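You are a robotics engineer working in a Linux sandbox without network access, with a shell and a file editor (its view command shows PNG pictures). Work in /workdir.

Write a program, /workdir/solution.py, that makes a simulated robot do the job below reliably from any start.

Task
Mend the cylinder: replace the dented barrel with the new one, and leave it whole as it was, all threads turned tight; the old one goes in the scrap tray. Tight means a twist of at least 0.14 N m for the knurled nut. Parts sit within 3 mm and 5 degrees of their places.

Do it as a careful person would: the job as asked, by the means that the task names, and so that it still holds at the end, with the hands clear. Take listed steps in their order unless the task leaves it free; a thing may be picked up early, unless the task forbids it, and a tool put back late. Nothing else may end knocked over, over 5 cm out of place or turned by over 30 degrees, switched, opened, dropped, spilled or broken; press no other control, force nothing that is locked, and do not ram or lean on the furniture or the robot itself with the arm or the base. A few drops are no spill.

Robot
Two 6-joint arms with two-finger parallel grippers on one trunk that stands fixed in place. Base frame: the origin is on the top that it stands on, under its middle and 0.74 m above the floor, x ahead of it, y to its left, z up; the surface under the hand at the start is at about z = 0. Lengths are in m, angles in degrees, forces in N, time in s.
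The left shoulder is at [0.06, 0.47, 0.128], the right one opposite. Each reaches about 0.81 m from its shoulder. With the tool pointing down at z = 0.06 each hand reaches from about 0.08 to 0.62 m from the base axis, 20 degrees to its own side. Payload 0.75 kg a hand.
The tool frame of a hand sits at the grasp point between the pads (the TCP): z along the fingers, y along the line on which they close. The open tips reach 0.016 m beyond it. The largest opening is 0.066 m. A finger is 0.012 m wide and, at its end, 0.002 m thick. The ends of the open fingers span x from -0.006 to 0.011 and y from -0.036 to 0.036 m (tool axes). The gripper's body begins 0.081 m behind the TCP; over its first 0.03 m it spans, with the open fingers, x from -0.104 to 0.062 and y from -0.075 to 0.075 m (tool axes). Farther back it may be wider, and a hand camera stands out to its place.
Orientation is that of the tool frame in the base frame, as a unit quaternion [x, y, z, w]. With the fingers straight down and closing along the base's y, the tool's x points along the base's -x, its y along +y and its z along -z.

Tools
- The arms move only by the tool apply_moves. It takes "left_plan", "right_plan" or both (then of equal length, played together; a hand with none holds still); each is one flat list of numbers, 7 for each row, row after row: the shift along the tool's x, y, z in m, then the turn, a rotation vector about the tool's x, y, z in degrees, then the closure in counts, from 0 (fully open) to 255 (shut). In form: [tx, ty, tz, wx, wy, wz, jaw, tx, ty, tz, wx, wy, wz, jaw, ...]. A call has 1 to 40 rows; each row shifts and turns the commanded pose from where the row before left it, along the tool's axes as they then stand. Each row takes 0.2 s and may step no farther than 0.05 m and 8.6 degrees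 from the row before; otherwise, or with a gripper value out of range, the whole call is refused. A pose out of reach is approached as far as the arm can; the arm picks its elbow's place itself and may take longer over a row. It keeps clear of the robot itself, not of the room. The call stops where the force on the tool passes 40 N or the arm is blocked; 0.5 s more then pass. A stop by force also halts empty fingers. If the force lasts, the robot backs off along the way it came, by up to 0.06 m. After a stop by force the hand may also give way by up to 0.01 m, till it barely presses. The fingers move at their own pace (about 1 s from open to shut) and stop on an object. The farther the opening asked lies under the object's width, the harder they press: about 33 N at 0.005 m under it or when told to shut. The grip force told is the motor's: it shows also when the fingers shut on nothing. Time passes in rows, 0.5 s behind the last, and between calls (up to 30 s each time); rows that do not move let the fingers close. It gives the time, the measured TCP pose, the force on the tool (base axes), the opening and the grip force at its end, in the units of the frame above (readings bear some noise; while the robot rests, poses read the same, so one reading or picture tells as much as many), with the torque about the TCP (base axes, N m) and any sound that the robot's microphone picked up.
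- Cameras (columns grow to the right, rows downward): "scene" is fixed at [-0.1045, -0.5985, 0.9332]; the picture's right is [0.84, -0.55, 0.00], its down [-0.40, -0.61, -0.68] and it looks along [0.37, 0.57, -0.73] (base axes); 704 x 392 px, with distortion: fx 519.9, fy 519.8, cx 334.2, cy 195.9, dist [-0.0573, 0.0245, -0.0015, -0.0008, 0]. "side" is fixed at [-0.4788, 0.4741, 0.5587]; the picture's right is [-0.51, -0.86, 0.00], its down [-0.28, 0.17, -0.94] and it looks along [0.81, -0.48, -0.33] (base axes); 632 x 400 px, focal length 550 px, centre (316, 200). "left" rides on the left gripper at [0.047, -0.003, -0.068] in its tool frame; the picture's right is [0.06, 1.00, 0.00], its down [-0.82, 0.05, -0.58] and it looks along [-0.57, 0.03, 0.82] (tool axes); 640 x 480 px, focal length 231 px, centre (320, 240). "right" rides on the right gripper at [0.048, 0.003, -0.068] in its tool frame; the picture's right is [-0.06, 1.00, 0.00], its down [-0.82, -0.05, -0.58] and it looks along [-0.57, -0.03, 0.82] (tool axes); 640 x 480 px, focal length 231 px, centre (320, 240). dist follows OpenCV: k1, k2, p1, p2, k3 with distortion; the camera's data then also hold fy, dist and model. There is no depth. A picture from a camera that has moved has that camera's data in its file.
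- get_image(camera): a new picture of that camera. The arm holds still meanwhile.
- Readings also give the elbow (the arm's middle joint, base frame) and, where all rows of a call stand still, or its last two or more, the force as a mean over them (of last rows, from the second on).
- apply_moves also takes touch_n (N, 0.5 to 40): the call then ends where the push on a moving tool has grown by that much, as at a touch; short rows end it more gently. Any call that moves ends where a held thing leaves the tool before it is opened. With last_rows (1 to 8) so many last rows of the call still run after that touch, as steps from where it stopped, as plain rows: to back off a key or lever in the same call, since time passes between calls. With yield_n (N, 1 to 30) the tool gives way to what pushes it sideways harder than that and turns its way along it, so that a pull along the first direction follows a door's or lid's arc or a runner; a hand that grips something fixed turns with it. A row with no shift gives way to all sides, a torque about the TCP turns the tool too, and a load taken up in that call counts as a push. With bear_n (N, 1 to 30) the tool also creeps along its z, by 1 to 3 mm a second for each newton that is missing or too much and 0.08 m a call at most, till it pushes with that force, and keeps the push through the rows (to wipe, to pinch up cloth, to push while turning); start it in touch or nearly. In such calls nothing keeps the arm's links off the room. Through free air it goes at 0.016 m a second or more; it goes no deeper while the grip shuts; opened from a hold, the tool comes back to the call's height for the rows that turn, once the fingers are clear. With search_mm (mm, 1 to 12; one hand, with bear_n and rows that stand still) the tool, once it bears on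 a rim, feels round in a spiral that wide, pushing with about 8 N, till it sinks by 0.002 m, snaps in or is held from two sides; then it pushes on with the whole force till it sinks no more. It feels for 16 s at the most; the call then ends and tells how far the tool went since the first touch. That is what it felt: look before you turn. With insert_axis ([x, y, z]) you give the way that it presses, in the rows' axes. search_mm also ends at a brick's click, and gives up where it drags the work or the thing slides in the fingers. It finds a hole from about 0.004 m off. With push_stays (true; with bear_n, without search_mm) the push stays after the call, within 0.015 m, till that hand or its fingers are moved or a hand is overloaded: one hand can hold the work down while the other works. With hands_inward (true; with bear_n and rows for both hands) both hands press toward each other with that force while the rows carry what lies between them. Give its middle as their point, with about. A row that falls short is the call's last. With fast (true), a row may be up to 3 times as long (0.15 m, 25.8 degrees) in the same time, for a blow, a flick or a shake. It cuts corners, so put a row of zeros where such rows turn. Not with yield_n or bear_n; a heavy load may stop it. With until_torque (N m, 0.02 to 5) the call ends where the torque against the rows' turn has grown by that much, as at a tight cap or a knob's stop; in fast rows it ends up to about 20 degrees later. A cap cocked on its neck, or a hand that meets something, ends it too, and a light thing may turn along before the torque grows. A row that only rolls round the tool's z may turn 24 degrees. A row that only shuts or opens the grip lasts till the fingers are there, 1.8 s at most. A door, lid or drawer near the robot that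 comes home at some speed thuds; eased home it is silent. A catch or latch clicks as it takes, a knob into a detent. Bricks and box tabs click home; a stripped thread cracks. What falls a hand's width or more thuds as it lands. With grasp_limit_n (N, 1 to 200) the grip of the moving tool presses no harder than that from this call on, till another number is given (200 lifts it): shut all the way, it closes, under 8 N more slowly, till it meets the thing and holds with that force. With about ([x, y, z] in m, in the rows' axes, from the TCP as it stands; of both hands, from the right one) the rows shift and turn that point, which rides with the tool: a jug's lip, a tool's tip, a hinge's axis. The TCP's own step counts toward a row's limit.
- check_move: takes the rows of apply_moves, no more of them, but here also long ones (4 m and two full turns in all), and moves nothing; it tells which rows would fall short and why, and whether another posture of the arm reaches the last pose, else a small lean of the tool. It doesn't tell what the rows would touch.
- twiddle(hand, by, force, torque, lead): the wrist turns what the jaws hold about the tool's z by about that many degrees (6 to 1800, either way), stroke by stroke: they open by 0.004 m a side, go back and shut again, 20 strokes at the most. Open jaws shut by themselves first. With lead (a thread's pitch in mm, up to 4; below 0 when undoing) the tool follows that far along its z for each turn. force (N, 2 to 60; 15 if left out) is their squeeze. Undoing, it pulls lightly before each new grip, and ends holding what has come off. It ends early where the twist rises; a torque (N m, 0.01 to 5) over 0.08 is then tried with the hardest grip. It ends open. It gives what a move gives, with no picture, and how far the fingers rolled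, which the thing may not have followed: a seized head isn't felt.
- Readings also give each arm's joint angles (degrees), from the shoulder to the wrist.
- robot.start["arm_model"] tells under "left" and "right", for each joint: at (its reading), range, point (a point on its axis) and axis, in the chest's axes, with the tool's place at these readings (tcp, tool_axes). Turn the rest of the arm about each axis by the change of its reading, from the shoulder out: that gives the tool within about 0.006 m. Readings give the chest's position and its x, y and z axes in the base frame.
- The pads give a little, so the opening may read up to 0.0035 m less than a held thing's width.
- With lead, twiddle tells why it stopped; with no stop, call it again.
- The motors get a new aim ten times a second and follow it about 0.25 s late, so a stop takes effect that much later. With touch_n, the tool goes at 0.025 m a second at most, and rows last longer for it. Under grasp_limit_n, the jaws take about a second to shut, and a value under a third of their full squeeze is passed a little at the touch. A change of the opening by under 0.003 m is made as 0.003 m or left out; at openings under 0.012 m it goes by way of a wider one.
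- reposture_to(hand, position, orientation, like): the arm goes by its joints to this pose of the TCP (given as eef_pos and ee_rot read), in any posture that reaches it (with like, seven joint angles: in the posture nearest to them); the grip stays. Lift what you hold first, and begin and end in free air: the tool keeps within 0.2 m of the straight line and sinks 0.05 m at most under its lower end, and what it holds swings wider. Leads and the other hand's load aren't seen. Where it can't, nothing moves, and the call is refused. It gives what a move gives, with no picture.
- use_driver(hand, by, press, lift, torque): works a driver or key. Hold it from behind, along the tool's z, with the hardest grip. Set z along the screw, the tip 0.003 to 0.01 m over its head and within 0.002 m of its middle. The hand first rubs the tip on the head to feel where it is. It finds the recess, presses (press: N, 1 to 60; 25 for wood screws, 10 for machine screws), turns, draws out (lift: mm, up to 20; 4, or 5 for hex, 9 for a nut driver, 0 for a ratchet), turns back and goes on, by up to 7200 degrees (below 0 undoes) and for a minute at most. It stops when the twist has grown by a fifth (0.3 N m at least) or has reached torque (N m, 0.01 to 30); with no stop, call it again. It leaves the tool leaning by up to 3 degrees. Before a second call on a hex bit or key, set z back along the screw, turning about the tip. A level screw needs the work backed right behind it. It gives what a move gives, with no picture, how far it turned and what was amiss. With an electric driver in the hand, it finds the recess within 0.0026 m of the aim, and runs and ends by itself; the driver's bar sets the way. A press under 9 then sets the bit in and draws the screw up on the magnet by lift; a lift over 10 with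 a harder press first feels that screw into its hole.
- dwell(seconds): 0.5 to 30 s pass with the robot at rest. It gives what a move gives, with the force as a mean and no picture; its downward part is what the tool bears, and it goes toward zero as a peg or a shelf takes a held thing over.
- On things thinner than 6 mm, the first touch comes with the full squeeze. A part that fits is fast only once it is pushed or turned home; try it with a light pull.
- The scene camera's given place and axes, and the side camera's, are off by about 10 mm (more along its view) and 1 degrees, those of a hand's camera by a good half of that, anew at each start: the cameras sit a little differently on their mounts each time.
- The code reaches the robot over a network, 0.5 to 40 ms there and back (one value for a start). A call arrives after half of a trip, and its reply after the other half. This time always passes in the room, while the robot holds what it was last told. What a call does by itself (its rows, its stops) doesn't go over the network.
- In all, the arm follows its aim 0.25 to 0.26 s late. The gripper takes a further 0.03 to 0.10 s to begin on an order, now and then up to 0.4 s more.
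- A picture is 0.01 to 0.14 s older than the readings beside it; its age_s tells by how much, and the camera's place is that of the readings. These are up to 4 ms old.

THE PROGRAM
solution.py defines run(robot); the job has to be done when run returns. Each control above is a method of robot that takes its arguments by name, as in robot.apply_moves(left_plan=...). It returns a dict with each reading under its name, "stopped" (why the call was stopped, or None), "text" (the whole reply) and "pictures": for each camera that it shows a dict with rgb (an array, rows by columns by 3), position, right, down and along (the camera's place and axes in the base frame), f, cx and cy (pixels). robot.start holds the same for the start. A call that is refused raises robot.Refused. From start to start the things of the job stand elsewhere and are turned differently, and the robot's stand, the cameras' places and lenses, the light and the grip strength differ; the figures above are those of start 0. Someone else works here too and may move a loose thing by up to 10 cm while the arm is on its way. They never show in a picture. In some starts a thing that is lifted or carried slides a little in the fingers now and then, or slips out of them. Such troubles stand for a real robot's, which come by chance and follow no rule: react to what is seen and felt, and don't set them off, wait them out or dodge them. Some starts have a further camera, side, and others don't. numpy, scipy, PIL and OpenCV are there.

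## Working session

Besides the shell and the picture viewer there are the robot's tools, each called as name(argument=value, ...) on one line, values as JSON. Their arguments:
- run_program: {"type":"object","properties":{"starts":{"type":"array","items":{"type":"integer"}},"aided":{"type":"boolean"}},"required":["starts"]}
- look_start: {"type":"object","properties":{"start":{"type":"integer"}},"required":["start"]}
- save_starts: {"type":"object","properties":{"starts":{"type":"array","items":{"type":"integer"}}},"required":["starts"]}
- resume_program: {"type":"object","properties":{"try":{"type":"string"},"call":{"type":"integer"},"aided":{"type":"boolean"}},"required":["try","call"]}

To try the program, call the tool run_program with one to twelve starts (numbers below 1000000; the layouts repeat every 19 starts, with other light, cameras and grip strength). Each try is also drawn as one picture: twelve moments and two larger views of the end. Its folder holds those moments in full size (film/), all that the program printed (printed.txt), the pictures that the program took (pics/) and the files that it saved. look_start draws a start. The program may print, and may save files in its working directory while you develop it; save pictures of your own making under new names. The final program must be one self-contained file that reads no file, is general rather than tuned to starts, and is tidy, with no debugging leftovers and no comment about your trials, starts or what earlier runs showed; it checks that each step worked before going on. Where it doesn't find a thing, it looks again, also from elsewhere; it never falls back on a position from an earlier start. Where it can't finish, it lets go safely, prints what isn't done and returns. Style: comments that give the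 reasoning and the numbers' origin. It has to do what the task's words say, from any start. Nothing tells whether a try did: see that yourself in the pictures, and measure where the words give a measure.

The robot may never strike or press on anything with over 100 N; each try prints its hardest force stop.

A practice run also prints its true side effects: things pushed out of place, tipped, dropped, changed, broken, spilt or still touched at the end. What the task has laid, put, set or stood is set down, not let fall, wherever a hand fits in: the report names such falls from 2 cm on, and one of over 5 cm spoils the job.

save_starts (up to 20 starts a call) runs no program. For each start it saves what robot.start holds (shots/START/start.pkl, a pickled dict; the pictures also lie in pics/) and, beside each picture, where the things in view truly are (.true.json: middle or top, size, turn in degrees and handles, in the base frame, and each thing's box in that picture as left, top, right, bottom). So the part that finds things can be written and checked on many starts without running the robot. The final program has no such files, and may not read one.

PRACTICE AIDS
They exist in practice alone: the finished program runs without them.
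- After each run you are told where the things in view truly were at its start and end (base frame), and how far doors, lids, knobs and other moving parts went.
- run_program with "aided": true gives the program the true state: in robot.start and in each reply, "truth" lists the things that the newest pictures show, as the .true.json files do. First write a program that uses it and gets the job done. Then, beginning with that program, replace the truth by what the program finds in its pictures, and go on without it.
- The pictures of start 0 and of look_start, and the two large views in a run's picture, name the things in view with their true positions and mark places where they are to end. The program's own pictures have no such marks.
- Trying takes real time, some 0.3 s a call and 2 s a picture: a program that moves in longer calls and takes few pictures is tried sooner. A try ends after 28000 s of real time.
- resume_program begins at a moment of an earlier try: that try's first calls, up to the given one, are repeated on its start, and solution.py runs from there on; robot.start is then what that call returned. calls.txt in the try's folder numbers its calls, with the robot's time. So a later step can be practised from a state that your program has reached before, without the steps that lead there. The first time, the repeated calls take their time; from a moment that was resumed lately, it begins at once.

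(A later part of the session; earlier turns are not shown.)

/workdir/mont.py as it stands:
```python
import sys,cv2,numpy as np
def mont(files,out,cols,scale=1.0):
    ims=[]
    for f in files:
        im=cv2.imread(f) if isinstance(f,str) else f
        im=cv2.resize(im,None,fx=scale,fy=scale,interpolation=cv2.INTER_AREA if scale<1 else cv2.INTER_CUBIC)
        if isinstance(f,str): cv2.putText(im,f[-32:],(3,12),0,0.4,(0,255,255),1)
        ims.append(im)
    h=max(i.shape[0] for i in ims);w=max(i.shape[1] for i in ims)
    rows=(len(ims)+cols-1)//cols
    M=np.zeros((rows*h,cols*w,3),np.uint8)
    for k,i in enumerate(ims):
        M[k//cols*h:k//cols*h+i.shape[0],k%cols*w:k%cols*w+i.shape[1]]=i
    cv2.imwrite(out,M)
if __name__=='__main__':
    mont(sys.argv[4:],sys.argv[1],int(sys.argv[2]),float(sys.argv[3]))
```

View /workdir/v/a.png

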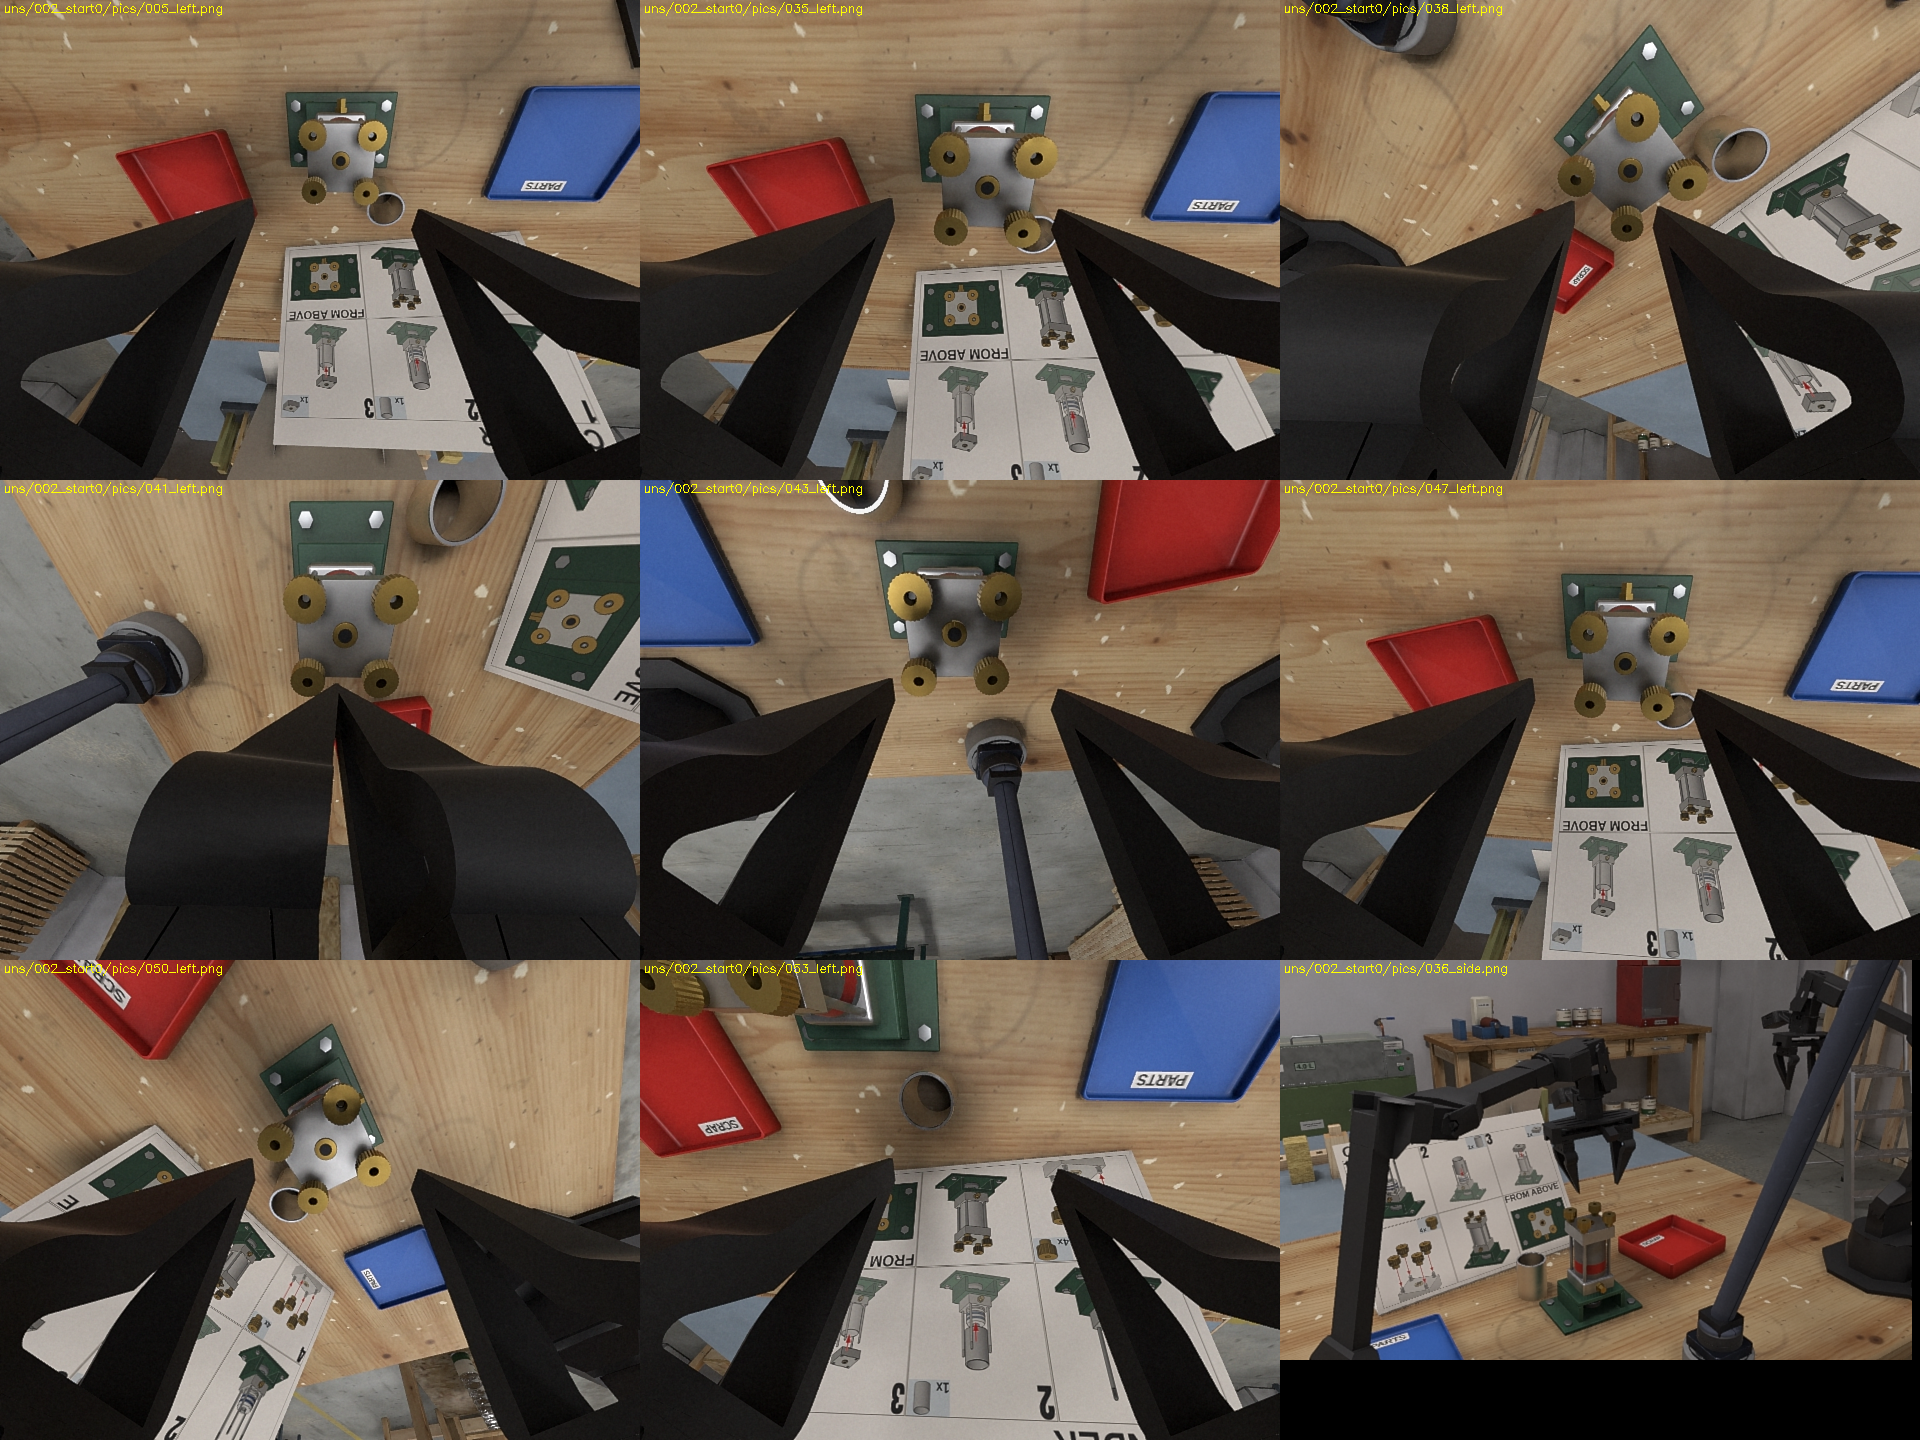

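```bash
cd /workdir; cat > dev0.py <<'E'
import os, pickle, time, numpy as np
from scipy.spatial.transform import Rotation as Rot
np.set_printoptions(precision=4,suppress=True,linewidth=200)
def pose(r,h): return np.array(r[h+'_eef_pos']), Rot.from_quat(r[h+'_ee_rot']).as_matrix()
def down(yaw,tilt=0): return Rot.from_euler('z',yaw,degrees=True).as_matrix()@np.diag([-1.,1,-1])@Rot.from_euler('y',tilt,degrees=True).as_matrix()
class Arm:
    def __init__(s,robot,h):
        s.robot=robot;s.h=h;s.r=robot.start;s.p,s.R=pose(s.r,h);s.jaw=0;s.log=[]
    def go(s,p1=None,R1=None,jaw=None,step=0.03,hold=0,tag='',**k):
        p1=s.p if p1 is None else np.array(p1,float);R1=s.R if R1 is None else R1
        if jaw is not None:s.jaw=jaw
        rv=Rot.from_matrix(s.R.T@R1).as_rotvec()
        n=int(max(1,np.ceil(np.linalg.norm(p1-s.p)/step),np.ceil(np.degrees(np.linalg.norm(rv))/8)))
        out=[];R=s.R
        for i in range(n):
            out+=list(R.T@(p1-s.p)/n)+list(np.degrees(rv)/n)+[s.jaw]
            R=R@Rot.from_rotvec(rv/n).as_matrix()
        out+=[0,0,0,0,0,0,s.jaw]*hold
        s.r=s.robot.apply_moves(**{s.h+'_plan':[float(x) for x in out]},**k)
        s.p,s.R=p1,R1
        s.show(tag)
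    def show(s,tag=''):
        p,R=pose(s.r,s.h)
        print(tag,'t',s.r['t'],'cmd',s.p,'err',np.round((p-s.p)*1e3,1),np.round(Rot.from_matrix(R@s.R.T).as_rotvec(degrees=True),2),'F',s.r[s.h+'_force'],s.r[s.h+'_joint angles'],s.r[s.h+'_finger_gap'],s.r['stopped'] or '')
    def pic(s,c=None):
        c=c or s.h
        x=s.robot.get_image(camera=c); s.log.append(dict(r={k:v for k,v in s.r.items() if k!='pictures'},pic=x['pictures'][c],cam=c,truth=x.get('truth')))
E
cat > solution.py <<'E'
import sys; sys.path.insert(0,'/workdir')
from dev0 import *
def run(robot):
    a=Arm(robot,'left')
    c=np.array([0.235,0.075,0])
    a.go(c+[0,0,0.30],down(0),tag='to')
    for i in range(4): a.go()
    for d in ([0,0,-.06],[0,0,.06],[.05,0,0],[-.05,0,0],[0,.05,0],[0,-.05,0]):
        a.go(a.p+d,tag='MOVE'+str(d))
        for i in range(3): a.go()
        for i in range(3): a.go(hold=8)
    a.go(a.p+[0,0,-.06],step=0.003,tag='slow')
    for i in range(3): a.go()
    a.r=robot.dwell(seconds=5); a.show('dwell')
    a.r=robot.dwell(seconds=5); a.show('dwell')
    a.go(c+[0,0,0.215]); a.pic()
    for j in (40,80,120,160,200,255,0):
        a.go(jaw=j); a.pic()
    for yaw in (-30,-60,-90,-120,-150,-120,-90,-60,-30,0,30,60,90):
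        a.go(R1=down(yaw),hold=3); a.pic()
    a.go(c+[0,0,0.25],down(0))
    for p,yaw,tilt in [((-.05,0,.21),0,0),((-.08,0,.18),0,0),((-.08,0,.13),0,0),((-.08,0,.22),0,0),((-.06,.06,.22),-45,0),((-.06,.06,.14),-45,0),((-.06,.06,.22),-45,0),((0,.07,.22),-90,0),((0,.08,.15),-90,0),((0,.09,.10),-90,0),((0,.08,.22),-90,0)]:
        a.go(c+p,down(yaw,tilt),hold=3); a.pic()
    a.go(c+[0.05,0.15,0.25],down(0))
    a.go([0.36,0.28,0.22],down(0)); a.pic()
    a.go([0.38,0.28,0.20],down(0)); a.pic()
    a.go([0.38,0.18,0.20],down(0)); a.pic()
    pickle.dump(a.log,open('log.pkl','wb'))
E
```

```text
(no output)
```

run_program(starts=[0])

```text
start 0: the program ran to its end; ended at 144 s after 125 calls; force stops 0; side effects: none; picture: runs/003_start0/film.png
truly, at the start (base frame, m): new barrel middle [0.325, 0.144, 0.035], turned -49.0 degrees; end cover middle [0.235, 0.075, 0.149], turned -90.0 degrees; knurled nut middle [0.212, 0.098, 0.17], turned -90.0 degrees; knurled nut middle [0.258, 0.098, 0.17], turned -90.0 degrees; knurled nut middle [0.212, 0.052, 0.17], turned -90.0 degrees; knurled nut middle [0.258, 0.052, 0.17], turned -90.0 degrees; dented barrel middle [0.235, 0.075, 0.105], turned -90.0 degrees; scrap tray top [0.319, -0.163, 0.004], turned -79.0 degrees; leaflet middle [0.512, 0.198, 0.133], turned -83.0 degrees; blue parts tray middle [0.255, 0.395, 0.008], turned -90.0 degrees; scrap tray middle [0.319, -0.163, 0.018], turned -79.0 degrees
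truly, at the end (base frame, m): new barrel middle [0.325, 0.144, 0.035], turned -49.0 degrees; end cover middle [0.235, 0.075, 0.149], turned -90.0 degrees; knurled nut middle [0.212, 0.098, 0.17], turned -90.0 degrees; knurled nut middle [0.258, 0.098, 0.17], turned -90.0 degrees; knurled nut middle [0.212, 0.052, 0.17], turned -90.0 degrees; knurled nut middle [0.258, 0.052, 0.17], turned -90.0 degrees; dented barrel middle [0.235, 0.075, 0.105], turned -90.0 degrees; scrap tray top [0.319, -0.163, 0.004], turned -79.0 degrees; leaflet middle [0.512, 0.198, 0.133], turned -83.0 degrees; blue parts tray middle [0.255, 0.395, 0.008], turned -90.0 degrees; scrap tray middle [0.319, -0.163, 0.018], turned -79.0 degrees
.9, -0.4, 0.1] [66.3, 15.2, 0.0, 73.4, -0.3, 92.3, 126.0] 0.0659 
 t 115.7 cmd [0.235 0.075 0.215] err [ 0.3 -0.9 -5.3] [ 0.89  0.08 -0.16] F [0.3, -1.1, -0.5] [66.2, 15.2, 0.0, 73.4, -0.3, 92.3, 156.1] 0.0659 
 t 118.6 cmd [0.235 0.075 0.25 ] err [ 0.1  0.9 -2.4] [ 0.57 -0.11  0.34] F [-1.3, 7.6, -4.0] [66.2, 15.3, 0.0, 66.0, -0.3, 99.3, 66.4] 0.0659 
 t 120.3 cmd [0.185 0.075 0.21 ] err [  2.3  -1.7 -10. ] [1.72 0.23 0.  ] F [3.7, -8.5, 2.1] [72.4, 12.4, 0.0, 79.2, -0.3, 90.1, 72.3] 0.0659 
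 t 121.8 cmd [0.155 0.075 0.18 ] err [ 0.8 -1.6 -9.8] [ 1.72  0.11 -0.11] F [1.3, -8.5, 2.1] [76.6, 11.2, 0.0, 86.7, -0.3, 83.8, 76.5] 0.0659 
 t 123.4 cmd [0.155 0.075 0.13 ] err [ 0.9 -0.1  3.6] [-0.11 -0.46  0.  ] F [-0.8, -1.5, 2.4] [76.5, 11.1, 0.0, 93.9, -0.3, 74.8, 76.5] 0.0659 
 t 124.5 cmd [0.155 0.075 0.22 ] err [ -0.4   0.1 -22. ] [ 1.95  0.11 -0.11] F [0.2, 0.0, -3.3] [76.7, 10.5, 0.0, 82.2, -0.3, 89.2, 76.6] 0.0659 
 t 126.8 cmd [0.175 0.135 0.22 ] err [ -1.   -0.8 -14.4] [1.32 0.2  0.44] F [2.1, -6.4, 1.5] [71.4, 0.0, 0.0, 94.3, -0.2, 87.0, 26.7] 0.0659 
 t 128.6 cmd [0.175 0.135 0.14 ] err [-0.2 -0.2 -1.8] [-0.33 -0.49 -0.18] F [-0.7, -0.7, 2.6] [71.3, 1.3, 0.0, 105.9, -0.3, 72.3, 26.2] 0.0659 
 t 130.3 cmd [0.175 0.135 0.22 ] err [ -0.3   1.6 -16.4] [ 1.58  0.21 -0.07] F [-0.4, 0.3, -4.5] [71.2, 0.0, 0.0, 94.8, -0.3, 86.9, 26.0] 0.0659 
 t 132.6 cmd [0.235 0.145 0.22 ] err [-1.9  1.3 -6.4] [-0.16 -0.16  0.16] F [-2.7, 4.4, -2.1] [61.9, 1.4, 0.0, 91.1, -0.1, 87.3, -27.9] 0.0659 
 t 134.4 cmd [0.235 0.155 0.15 ] err [-0.1 -0.3 -1.4] [-0.49 -0.32  0.32] F [1.1, -0.2, 3.8] [61.0, 1.7, 0.0, 103.3, -0.1, 74.4, -28.7] 0.0659 
 t 135.9 cmd [0.235 0.165 0.1  ] err [ 0.6  0.2 -1.1] [-0.49 -0.32  0.16] F [0.9, -1.4, 3.8] [60.1, 3.4, 0.0, 111.3, 0.0, 64.7, -29.8] 0.0659 
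 t 138.1 cmd [0.235 0.155 0.22 ] err [ -1.5  -0.2 -18.4] [1.46 0.81 0.16] F [0.2, 0.2, -4.6] [61.1, 1.3, 0.0, 93.5, 0.0, 86.8, -28.8] 0.0659 
 t 141.0 cmd [0.285 0.225 0.25 ] err [  0.3  -3.  -15.4] [ 1.26  1.03 -0.57] F [0.3, -0.6, -4.9] [47.8, -3.6, 0.0, 93.0, -0.1, 92.2, 47.2] 0.0659 
 t 142.3 cmd [0.36 0.28 0.22] err [-1.9 -1.2 -3.1] [-0.34 -0.23  0.  ] F [-1.5, 0.7, 2.0] [32.6, -1.2, 0.0, 93.6, 0.2, 87.2, 32.5] 0.0659 
 t 143.0 cmd [0.38 0.28 0.2 ] err [-3.7 -0.2 -3.8] [-0.23  0.11  0.  ] F [-3.6, 2.4, 0.0] [30.9, 2.1, 0.0, 93.5, 0.2, 84.4, 30.9] 0.0659 
 t 144.4 cmd [0.38 0.18 0.2 ] err [-2.3  4.1 -4.7] [-0.34  0.    0.  ] F [-5.4, 5.4, -3.6] [41.9, 13.3, 0.0, 78.8, 0.2, 87.7, 41.9] 0.0659
```

```bash
cd /workdir; head -80 runs/003_start0/printed.txt | sed 's/cmd \[[^]]*\]//' | cut -c1-140
```

```text
to t 2.0  err [0.2 1.1 0.4] [ 0.11  0.11 -0.11] F [-2.2, 4.9, -3.5] [66.0, 18.4, 0.0, 51.0, 0.1, 110.8, 65.9] 0.0659 
 t 2.7  err [-0.1  0.9  0.4] [ 0.11  0.11 -0.11] F [0.5, 2.6, -0.7] [66.1, 18.4, 0.0, 51.0, 0.0, 110.8, 66.0] 0.0659 
 t 3.4  err [-0.2  0.8  0.4] [ 0.11  0.11 -0.11] F [-0.2, 3.0, 0.2] [66.1, 18.4, 0.0, 50.9, 0.0, 110.8, 66.0] 0.0659 
 t 4.1  err [-0.2  0.7  0.3] [ 0.11  0.   -0.11] F [-1.6, 1.1, -0.6] [66.1, 18.4, 0.0, 50.9, 0.0, 110.8, 66.0] 0.0659 
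 t 4.8  err [-0.2  0.6  0.3] [ 0.11  0.   -0.11] F [-0.6, 1.7, -0.2] [66.1, 18.4, 0.0, 50.9, 0.0, 110.8, 66.0] 0.0659 
MOVE[0, 0, -0.06] t 5.8  err [  2.3  -4.2 -10. ] [1.38 0.57 0.  ] F [5.5, -9.5, 3.4] [66.1, 16.9, 0.0, 67.1, 0.1, 97.6, 66.0] 0.0659 
 t 6.5  err [  2.2  -4.1 -10.8] [1.26 0.57 0.  ] F [4.2, -8.3, 3.1] [66.1, 16.7, 0.0, 67.4, 0.0, 97.4, 66.0] 0.0659 
 t 7.2  err [  2.1  -4.1 -10.8] [1.26 0.57 0.  ] F [4.8, -8.8, 3.0] [66.1, 16.7, 0.0, 67.4, 0.0, 97.3, 66.0] 0.0659 
 t 7.9  err [  2.   -4.  -10.8] [1.26 0.57 0.  ] F [3.6, -8.7, 3.6] [66.1, 16.7, 0.0, 67.5, 0.0, 97.3, 66.0] 0.0659 
 t 10.2  err [  1.8  -3.8 -10.7] [1.26 0.57 0.  ] F [2.9, -7.1, 2.7] [66.1, 16.6, 0.0, 67.5, 0.0, 97.3, 66.0] 0.0659 
 t 12.5  err [  1.6  -3.7 -10.4] [1.26 0.57 0.  ] F [3.6, -6.6, 3.2] [66.1, 16.6, 0.0, 67.6, 0.0, 97.3, 66.0] 0.0659 
 t 14.8  err [  1.5  -3.5 -10.2] [ 1.26  0.46 -0.11] F [2.3, -6.1, 1.2] [66.1, 16.5, 0.0, 67.7, 0.0, 97.3, 66.0] 0.0659 
MOVE[0, 0, 0.06] t 15.8  err [-0.8  0.5  0.1] [-0.23 -0.11 -0.11] F [-3.4, 8.3, -6.0] [66.2, 18.0, 0.0, 51.5, 0.0, 110.3, 66.0] 0.0659 
 t 16.5  err [-0.8  0.3  1. ] [-0.23 -0.11 -0.11] F [-3.3, 9.2, -6.4] [66.2, 18.3, 0.0, 50.9, 0.0, 110.6, 66.0] 0.0659 
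 t 17.2  err [-0.8  0.3  1.2] [-0.23 -0.11 -0.11] F [-3.4, 8.6, -6.1] [66.2, 18.3, 0.0, 50.9, 0.0, 110.7, 66.0] 0.0659 
 t 17.9  err [-0.7  0.2  1.2] [-0.23 -0.11 -0.11] F [-3.5, 8.1, -5.8] [66.2, 18.3, 0.0, 50.8, 0.0, 110.7, 66.0] 0.0659 
 t 20.2  err [-0.7  0.1  1.5] [-0.23 -0.23 -0.11] F [-3.3, 7.1, -5.7] [66.2, 18.3, 0.0, 50.7, 0.0, 110.7, 66.0] 0.0659 
 t 22.6  err [-0.8 -0.5  1.7] [-0.23 -0.23 -0.11] F [-2.3, 6.4, -4.3] [66.2, 18.4, 0.0, 50.7, 0.0, 110.7, 66.0] 0.0659 
 t 24.9  err [-0.8 -0.6  1.7] [-0.23 -0.23 -0.11] F [-1.6, 4.1, -2.8] [66.2, 18.4, 0.0, 50.6, 0.0, 110.8, 66.0] 0.0659 
MOVE[0.05, 0, 0] t 25.8  err [-2.5 -0.1  0.2] [-0.11 -0.11  0.  ] F [-5.6, 9.7, -7.4] [60.7, 24.9, 0.0, 40.5, 0.0, 114.5, 60.6] 0.0659 
 t 26.5  err [-2.  -0.3  0.5] [-0.11 -0.23  0.  ] F [-5.8, 9.2, -7.4] [60.6, 25.0, 0.0, 40.3, 0.0, 114.6, 60.6] 0.0659 
 t 27.2  err [-2.  -0.3  0.6] [-0.11 -0.23  0.  ] F [-4.9, 7.8, -7.9] [60.6, 25.0, 0.0, 40.2, 0.0, 114.6, 60.6] 0.0659 
 t 27.9  err [-2.2 -0.2  0.9] [-0.23 -0.23  0.  ] F [-5.5, 8.0, -6.0] [60.6, 25.0, 0.0, 40.2, 0.0, 114.6, 60.6] 0.0659 
 t 30.3  err [-2.  -0.3  1. ] [-0.23 -0.23  0.11] F [-5.0, 6.0, -4.6] [60.6, 25.1, 0.0, 40.1, 0.0, 114.6, 60.6] 0.0659 
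 t 32.6  err [-1.8 -0.3  1.1] [-0.23 -0.23  0.11] F [-4.2, 5.3, -3.7] [60.6, 25.1, 0.0, 40.0, 0.0, 114.7, 60.6] 0.0659 
 t 34.9  err [-1.7 -0.4  1.1] [-0.23 -0.23  0.11] F [-2.4, 4.5, -2.8] [60.6, 25.1, 0.0, 39.9, 0.0, 114.7, 60.6] 0.0659 
MOVE[-0.05, 0, 0] t 35.8  err [  3.1  -4.8 -10.2] [ 1.38  0.57 -0.11] F [4.3, -9.2, 6.3] [66.0, 20.4, 0.0, 49.9, 0.0, 111.2, 65.9] 0.0659 
 t 36.5  err [  2.4  -4.7 -10.7] [ 1.38  0.57 -0.11] F [4.2, -10.3, 5.9] [66.1, 20.3, 0.0, 50.2, 0.0, 111.1, 66.0] 0.0659 
 t 37.2  err [  2.3  -4.6 -10.7] [ 1.38  0.57 -0.11] F [4.0, -9.8, 6.0] [66.1, 20.2, 0.0, 50.2, 0.0, 111.0, 66.0] 0.0659 
 t 38.0  err [  2.3  -4.6 -10.6] [ 1.38  0.57 -0.11] F [3.8, -10.3, 5.3] [66.1, 20.2, 0.0, 50.3, 0.0, 111.0, 66.0] 0.0659 
 t 40.3  err [  2.   -4.4 -10.4] [ 1.38  0.57 -0.11] F [3.5, -8.1, 4.6] [66.1, 20.2, 0.0, 50.3, 0.0, 111.0, 66.0] 0.0659 
 t 42.6  err [  1.9  -4.3 -10.2] [ 1.26  0.46 -0.11] F [3.6, -7.2, 3.7] [66.1, 20.1, 0.0, 50.4, 0.0, 111.0, 66.0] 0.0659 
 t 44.9  err [ 1.7 -4.2 -9.9] [ 1.26  0.46 -0.11] F [3.4, -5.9, 2.7] [66.2, 20.0, 0.0, 50.4, 0.0, 111.0, 66.0] 0.0659 
MOVE[0, 0.05, 0] t 45.8  err [ 0.3 -5.4 -8. ] [1.03 0.46 0.  ] F [2.8, -8.6, 5.2] [63.4, 9.1, 0.0, 66.1, 0.0, 106.0, 63.4] 0.0659 
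 t 46.5  err [ 0.  -4.6 -9. ] [1.15 0.46 0.  ] F [3.0, -7.8, 4.1] [63.4, 8.9, 0.0, 66.5, 0.0, 106.0, 63.4] 0.0659 
 t 47.3  err [ 0.1 -4.5 -9. ] [1.15 0.46 0.  ] F [4.0, -7.6, 4.4] [63.4, 8.9, 0.0, 66.5, 0.0, 105.9, 63.4] 0.0659 
 t 48.0  err [ 0.1 -4.4 -9. ] [1.15 0.46 0.  ] F [3.3, -7.0, 5.3] [63.4, 8.9, 0.0, 66.5, 0.0, 105.9, 63.4] 0.0659 
 t 50.3  err [ 0.1 -4.1 -8.9] [1.15 0.46 0.11] F [2.8, -6.3, 3.3] [63.4, 8.8, 0.0, 66.6, 0.0, 105.9, 63.4] 0.0659 
 t 52.6  err [ 0.3 -3.7 -8.7] [1.15 0.46 0.11] F [2.0, -5.9, 3.1] [63.3, 8.8, 0.0, 66.6, 0.0, 105.9, 63.4] 0.0659 
 t 54.9  err [ 0.4 -3.5 -8.5] [1.03 0.46 0.11] F [2.7, -4.3, 2.5] [63.3, 8.7, 0.0, 66.7, 0.0, 105.8, 63.4] 0.0659 
MOVE[0, -0.05, 0] t 55.9  err [-0.6  1.4  0.7] [-0.11 -0.11 -0.11] F [-2.4, 8.9, -6.6] [66.1, 18.0, 0.0, 51.5, 0.0, 110.4, 66.0] 0.0659 
 t 56.6  err [-0.3  0.7  0.7] [-0.11 -0.11 -0.11] F [-3.4, 8.9, -6.0] [66.1, 18.2, 0.0, 51.2, 0.0, 110.5, 66.0] 0.0659 
 t 57.3  err [-0.3  0.6  0.8] [-0.11 -0.11 -0.11] F [-2.9, 9.1, -6.7] [66.1, 18.2, 0.0, 51.1, 0.0, 110.5, 66.0] 0.0659 
 t 58.0  err [-0.3  0.5  0.9] [-0.23 -0.11 -0.11] F [-3.4, 8.2, -5.8] [66.2, 18.2, 0.0, 51.1, 0.0, 110.5, 66.0] 0.0659 
 t 60.3  err [-0.4  0.3  1.1] [-0.23 -0.23 -0.11] F [-1.7, 5.7, -4.2] [66.2, 18.2, 0.0, 51.0, 0.0, 110.6, 66.1] 0.0659 
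 t 62.6  err [-0.8  0.1  1.1] [-0.23 -0.23 -0.11] F [-2.3, 5.4, -3.7] [66.2, 18.3, 0.0, 50.9, 0.0, 110.6, 66.1] 0.0659 
 t 65.0  err [-0.9 -0.1  1.2] [-0.23 -0.23 -0.11] F [-2.2, 5.4, -3.3] [66.2, 18.3, 0.0, 50.9, 0.0, 110.6, 66.1] 0.0659 
slow t 69.5  err [ 0.7 -2.7 -9.6] [1.38 0.57 0.  ] F [3.9, -8.7, 5.1] [66.2, 16.3, 0.0, 67.8, 0.0, 97.4, 66.1] 0.0659 
 t 70.2  err [ 0.5 -2.4 -9.9] [1.38 0.57 0.  ] F [3.8, -8.3, 4.1] [66.2, 16.2, 0.0, 68.0, 0.0, 97.3, 66.1] 0.0659 
 t 70.9  err [ 0.5 -2.3 -9.9] [1.38 0.57 0.  ] F [3.8, -8.8, 2.7] [66.2, 16.2, 0.0, 68.0, 0.0, 97.3, 66.1] 0.0659 
 t 71.6  err [ 0.5 -2.2 -9.8] [1.38 0.57 0.  ] F [3.9, -8.8, 3.1] [66.2, 16.2, 0.0, 68.0, 0.0, 97.3, 66.1] 0.0659 
dwell t 77.1  err [ 0.3 -1.6 -9.3] [1.26 0.46 0.  ] F [2.6, -5.5, 1.5] [66.2, 16.0, 0.0, 68.2, 0.0, 97.2, 66.1] 0.0659 
dwell t 82.6  err [ 0.1 -1.2 -8.8] [1.26 0.46 0.  ] F [2.3, -4.9, 1.2] [66.2, 15.9, 0.0, 68.3, 0.0, 97.2, 66.1] 0.0659 
 t 83.4  err [ 0.3 -1.4 -9.5] [1.38 0.57 0.  ] F [4.2, -8.1, 2.5] [66.1, 15.8, 0.0, 73.3, 0.0, 92.5, 66.1] 0.0659 
 t 84.3  err [  0.7  -1.2 -10. ] [1.38 0.34 0.  ] F [3.0, -5.2, 1.4] [66.2, 15.7, 0.0, 73.5, -0.1, 92.3, 66.1] 0.056 
 t 85.2  err [ 1.  -0.9 -9.9] [1.49 0.23 0.  ] F [2.5, -7.6, 1.5] [66.2, 15.7, 0.0, 73.5, -0.3, 92.3, 66.1] 0.045 
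 t 86.2  err [  0.9  -1.2 -10.2] [1.38 0.34 0.  ] F [2.6, -9.1, 2.2] [66.2, 15.7, 0.0, 73.6, -0.2, 92.1, 66.1] 0.035 
 t 87.1  err [  1.4  -1.1 -10.2] [1.38 0.23 0.  ] F [3.4, -5.1, 0.0] [66.2, 15.6, 0.0, 73.7, -0.4, 92.1, 66.1] 0.0251 
 t 88.0  err [  1.3  -1.3 -10.5] [1.26 0.23 0.  ] F [3.7, -7.4, 3.1] [66.2, 15.6, 0.0, 73.8, -0.3, 91.9, 66.1] 0.0141 
 t 89.0  err [  0.9  -1.2 -10.4] [1.26 0.34 0.  ] F [3.0, -4.2, 1.0] [66.2, 15.6, 0.0, 73.8, -0.2, 92.0, 66.1] 0.0 
 t 90.5  err [  0.5  -0.8 -10.1] [1.26 0.34 0.  ] F [3.1, -3.9, 0.0] [66.2, 15.5, 0.0, 73.8, -0.2, 92.1, 66.1] 0.0659 
 t 92.4  err [ 0.6 -0.6 -9.7] [1.26 0.26 0.57] F [1.0, -3.4, 0.6] [66.2, 15.5, 0.0, 73.8, -0.3, 92.1, 36.8] 0.0659 
 t 94.4  err [ 0.9 -0.2 -9. ] [1.39 0.12 0.51] F [0.0, -1.3, -2.8] [66.2, 15.5, 0.0, 73.7, -0.4, 92.2, 6.6] 0.0659 
 t 96.3  err [ 0.2 -0.6 -8.3] [1.3  0.32 0.32] F [0.2, 1.3, -1.4] [66.2, 15.4, 0.0, 73.6, -0.3, 92.3, -23.6] 0.0659 
 t 98.2  err [ 0.6 -0.6 -7.8] [1.28 0.08 0.41] F [1.4, -4.0, 0.7] [66.3, 15.4, 0.0, 73.6, -0.4, 92.3, -53.4] 0.0659 
 t 100.2  err [ 0.  -0.7 -7.1] [1.14 0.19 0.13] F [-0.1, 2.3, -3.1] [66.3, 15.4, 0.0, 73.5, -0.3, 92.3, -83.7] 0.0659 
 t 102.1  err [ 0.1 -0.8 -6.7] [ 1.07  0.22 -0.1 ] F [-0.4, -0.4, -1.3] [66.3, 15.4, 0.0, 73.5, -0.3, 92.3, -53.9] 0.0659 
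 t 104.0  err [ 0.2 -1.1 -6.4] [ 0.97  0.16 -0.4 ] F [0.1, 1.7, -2.3] [66.3, 15.3, 0.0, 73.4, -0.3, 92.3, -24.2] 0.0659 
 t 106.0  err [ 0.2 -1.  -6.2] [ 1.04  0.19 -0.26] F [3.0, -4.1, 0.5] [66.3, 15.3, 0.0, 73.4, -0.3, 92.3, 5.9] 0.0659 
 t 107.9  err [ 0.2 -1.  -5.9] [ 0.98  0.09 -0.16] F [1.6, -1.3, 0.6] [66.3, 15.3, 0.0, 73.4, -0.3, 92.4, 36.0] 0.0659 
 t 109.8  err [ 0.3 -1.  -5.8] [ 1.03  0.11 -0.34] F [0.3, -0.5, 0.2] [66.3, 15.3, 0.0, 73.4, -0.3, 92.4, 65.9] 0.0659 
 t 111.8  err [ 0.3 -0.8 -5.8] [ 0.92  0.13 -0.2 ] F [1.0, -2.9, 1.7] [66.3, 15.2, 0.0, 73.4, -0.3, 92.3, 96.0] 0.0659 
 t 113.7  err [ 0.3 -0.9 -5.6] [ 0.97  0.16 -0.16] F [0.9, -0.4, 0.1] [66.3, 15.2, 0.0, 73.4, -0.3, 92.3, 126.0] 0.0659 
 t 115.7  err [ 0.3 -0.9 -5.3] [ 0.89  0.08 -0.16] F [0.3, -1.1, -0.5] [66.2, 15.2, 0.0, 73.4, -0.3, 92.3, 156.1] 0.0659 
 t 118.6  err [ 0.1  0.9 -2.4] [ 0.57 -0.11  0.34] F [-1.3, 7.6, -4.0] [66.2, 15.3, 0.0, 66.0, -0.3, 99.3, 66.4] 0.0659 
 t 120.3  err [  2.3  -1.7 -10. ] [1.72 0.23 0.  ] F [3.7, -8.5, 2.1] [72.4, 12.4, 0.0, 79.2, -0.3, 90.1, 72.3] 0.0659 
 t 121.8  err [ 0.8 -1.6 -9.8] [ 1.72  0.11 -0.11] F [1.3, -8.5, 2.1] [76.6, 11.2, 0.0, 86.7, -0.3, 83.8, 76.5] 0.0659 
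 t 123.4  err [ 0.9 -0.1  3.6] [-0.11 -0.46  0.  ] F [-0.8, -1.5, 2.4] [76.5, 11.1, 0.0, 93.9, -0.3, 74.8, 76.5] 0.0659 
 t 124.5  err [ -0.4   0.1 -22. ] [ 1.95  0.11 -0.11] F [0.2, 0.0, -3.3] [76.7, 10.5, 0.0, 82.2, -0.3, 89.2, 76.6] 0.0659 
 t 126.8  err [ -1.   -0.8 -14.4] [1.32 0.2  0.44] F [2.1, -6.4, 1.5] [71.4, 0.0, 0.0, 94.3, -0.2, 87.0, 26.7] 0.0659 
```

```bash
cd /workdir; ls runs/003_start0/pics/*left.png | wc -l; python3 mont.py v/a.png 3 1 $(ls runs/003_start0/pics/*left.png | tail -14 | sed -n '1p;2p;3p;6p;9p;10p;12p;13p;14p')
```

```text
36
```

View /workdir/v/a.png

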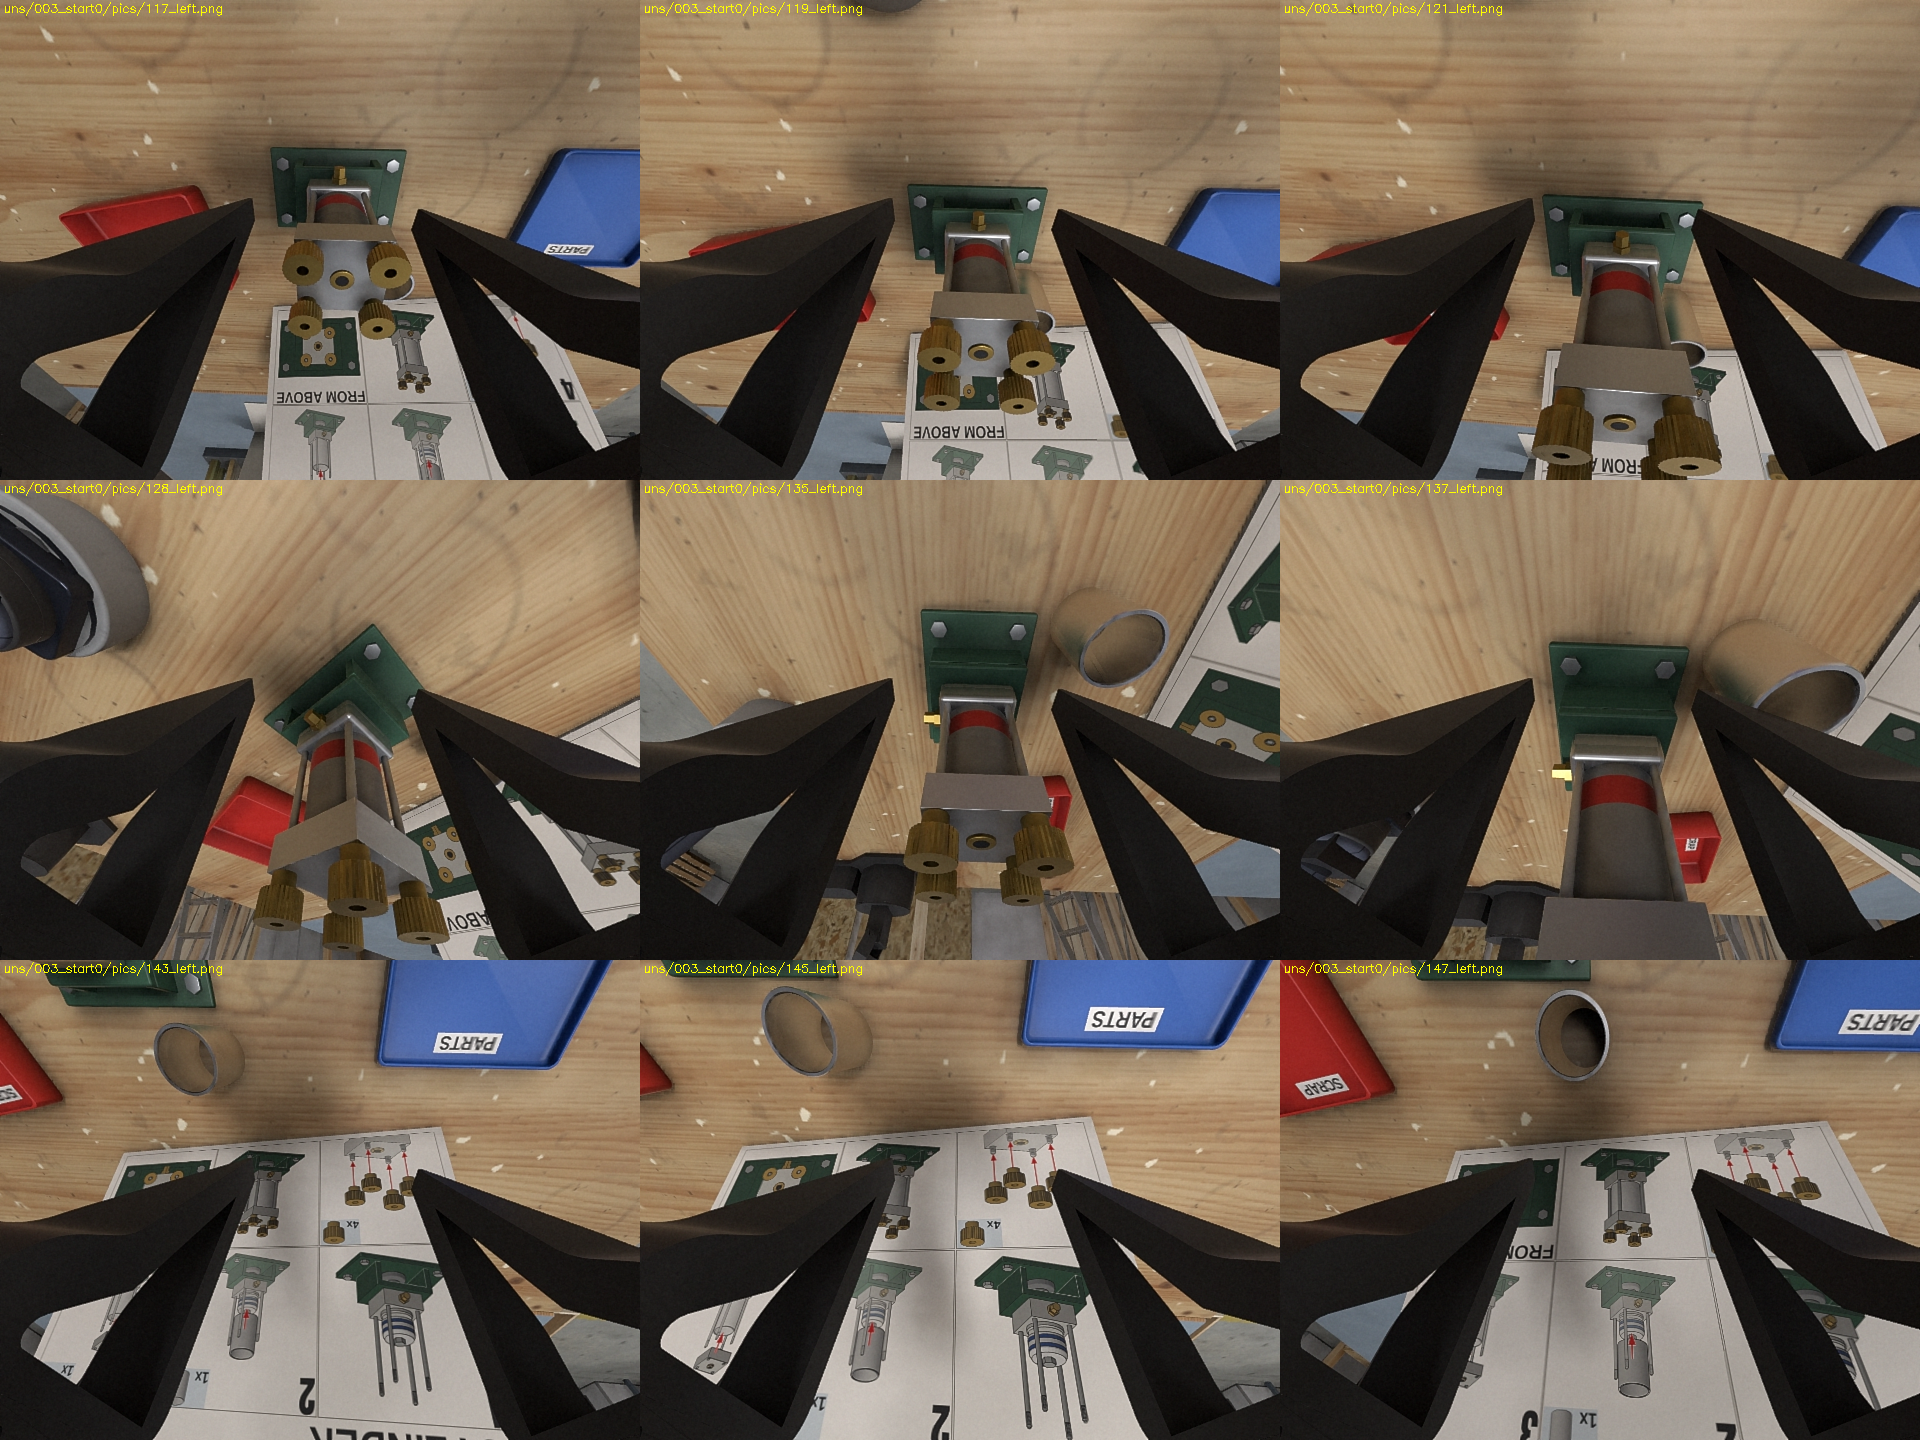

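```bash
cd /workdir; python3 - <<'E'
import pickle,cv2,numpy as np
from mont import mont
L=pickle.load(open('runs/003_start0/log.pkl','rb'))
def g(i): 
    a=L[i]['pic']['rgb'][:,:,::-1].astype(float)/255
    return (a**0.55*255).astype(np.uint8)
mont([g(i) for i in (0,2,4,6)],'v/a.png',2,1.5)
print([l['r']['left_finger_gap'] for l in L[:8]])
E
```

```text
[0.0659, 0.056, 0.045, 0.035, 0.0251, 0.0141, 0.0, 0.0659]
```

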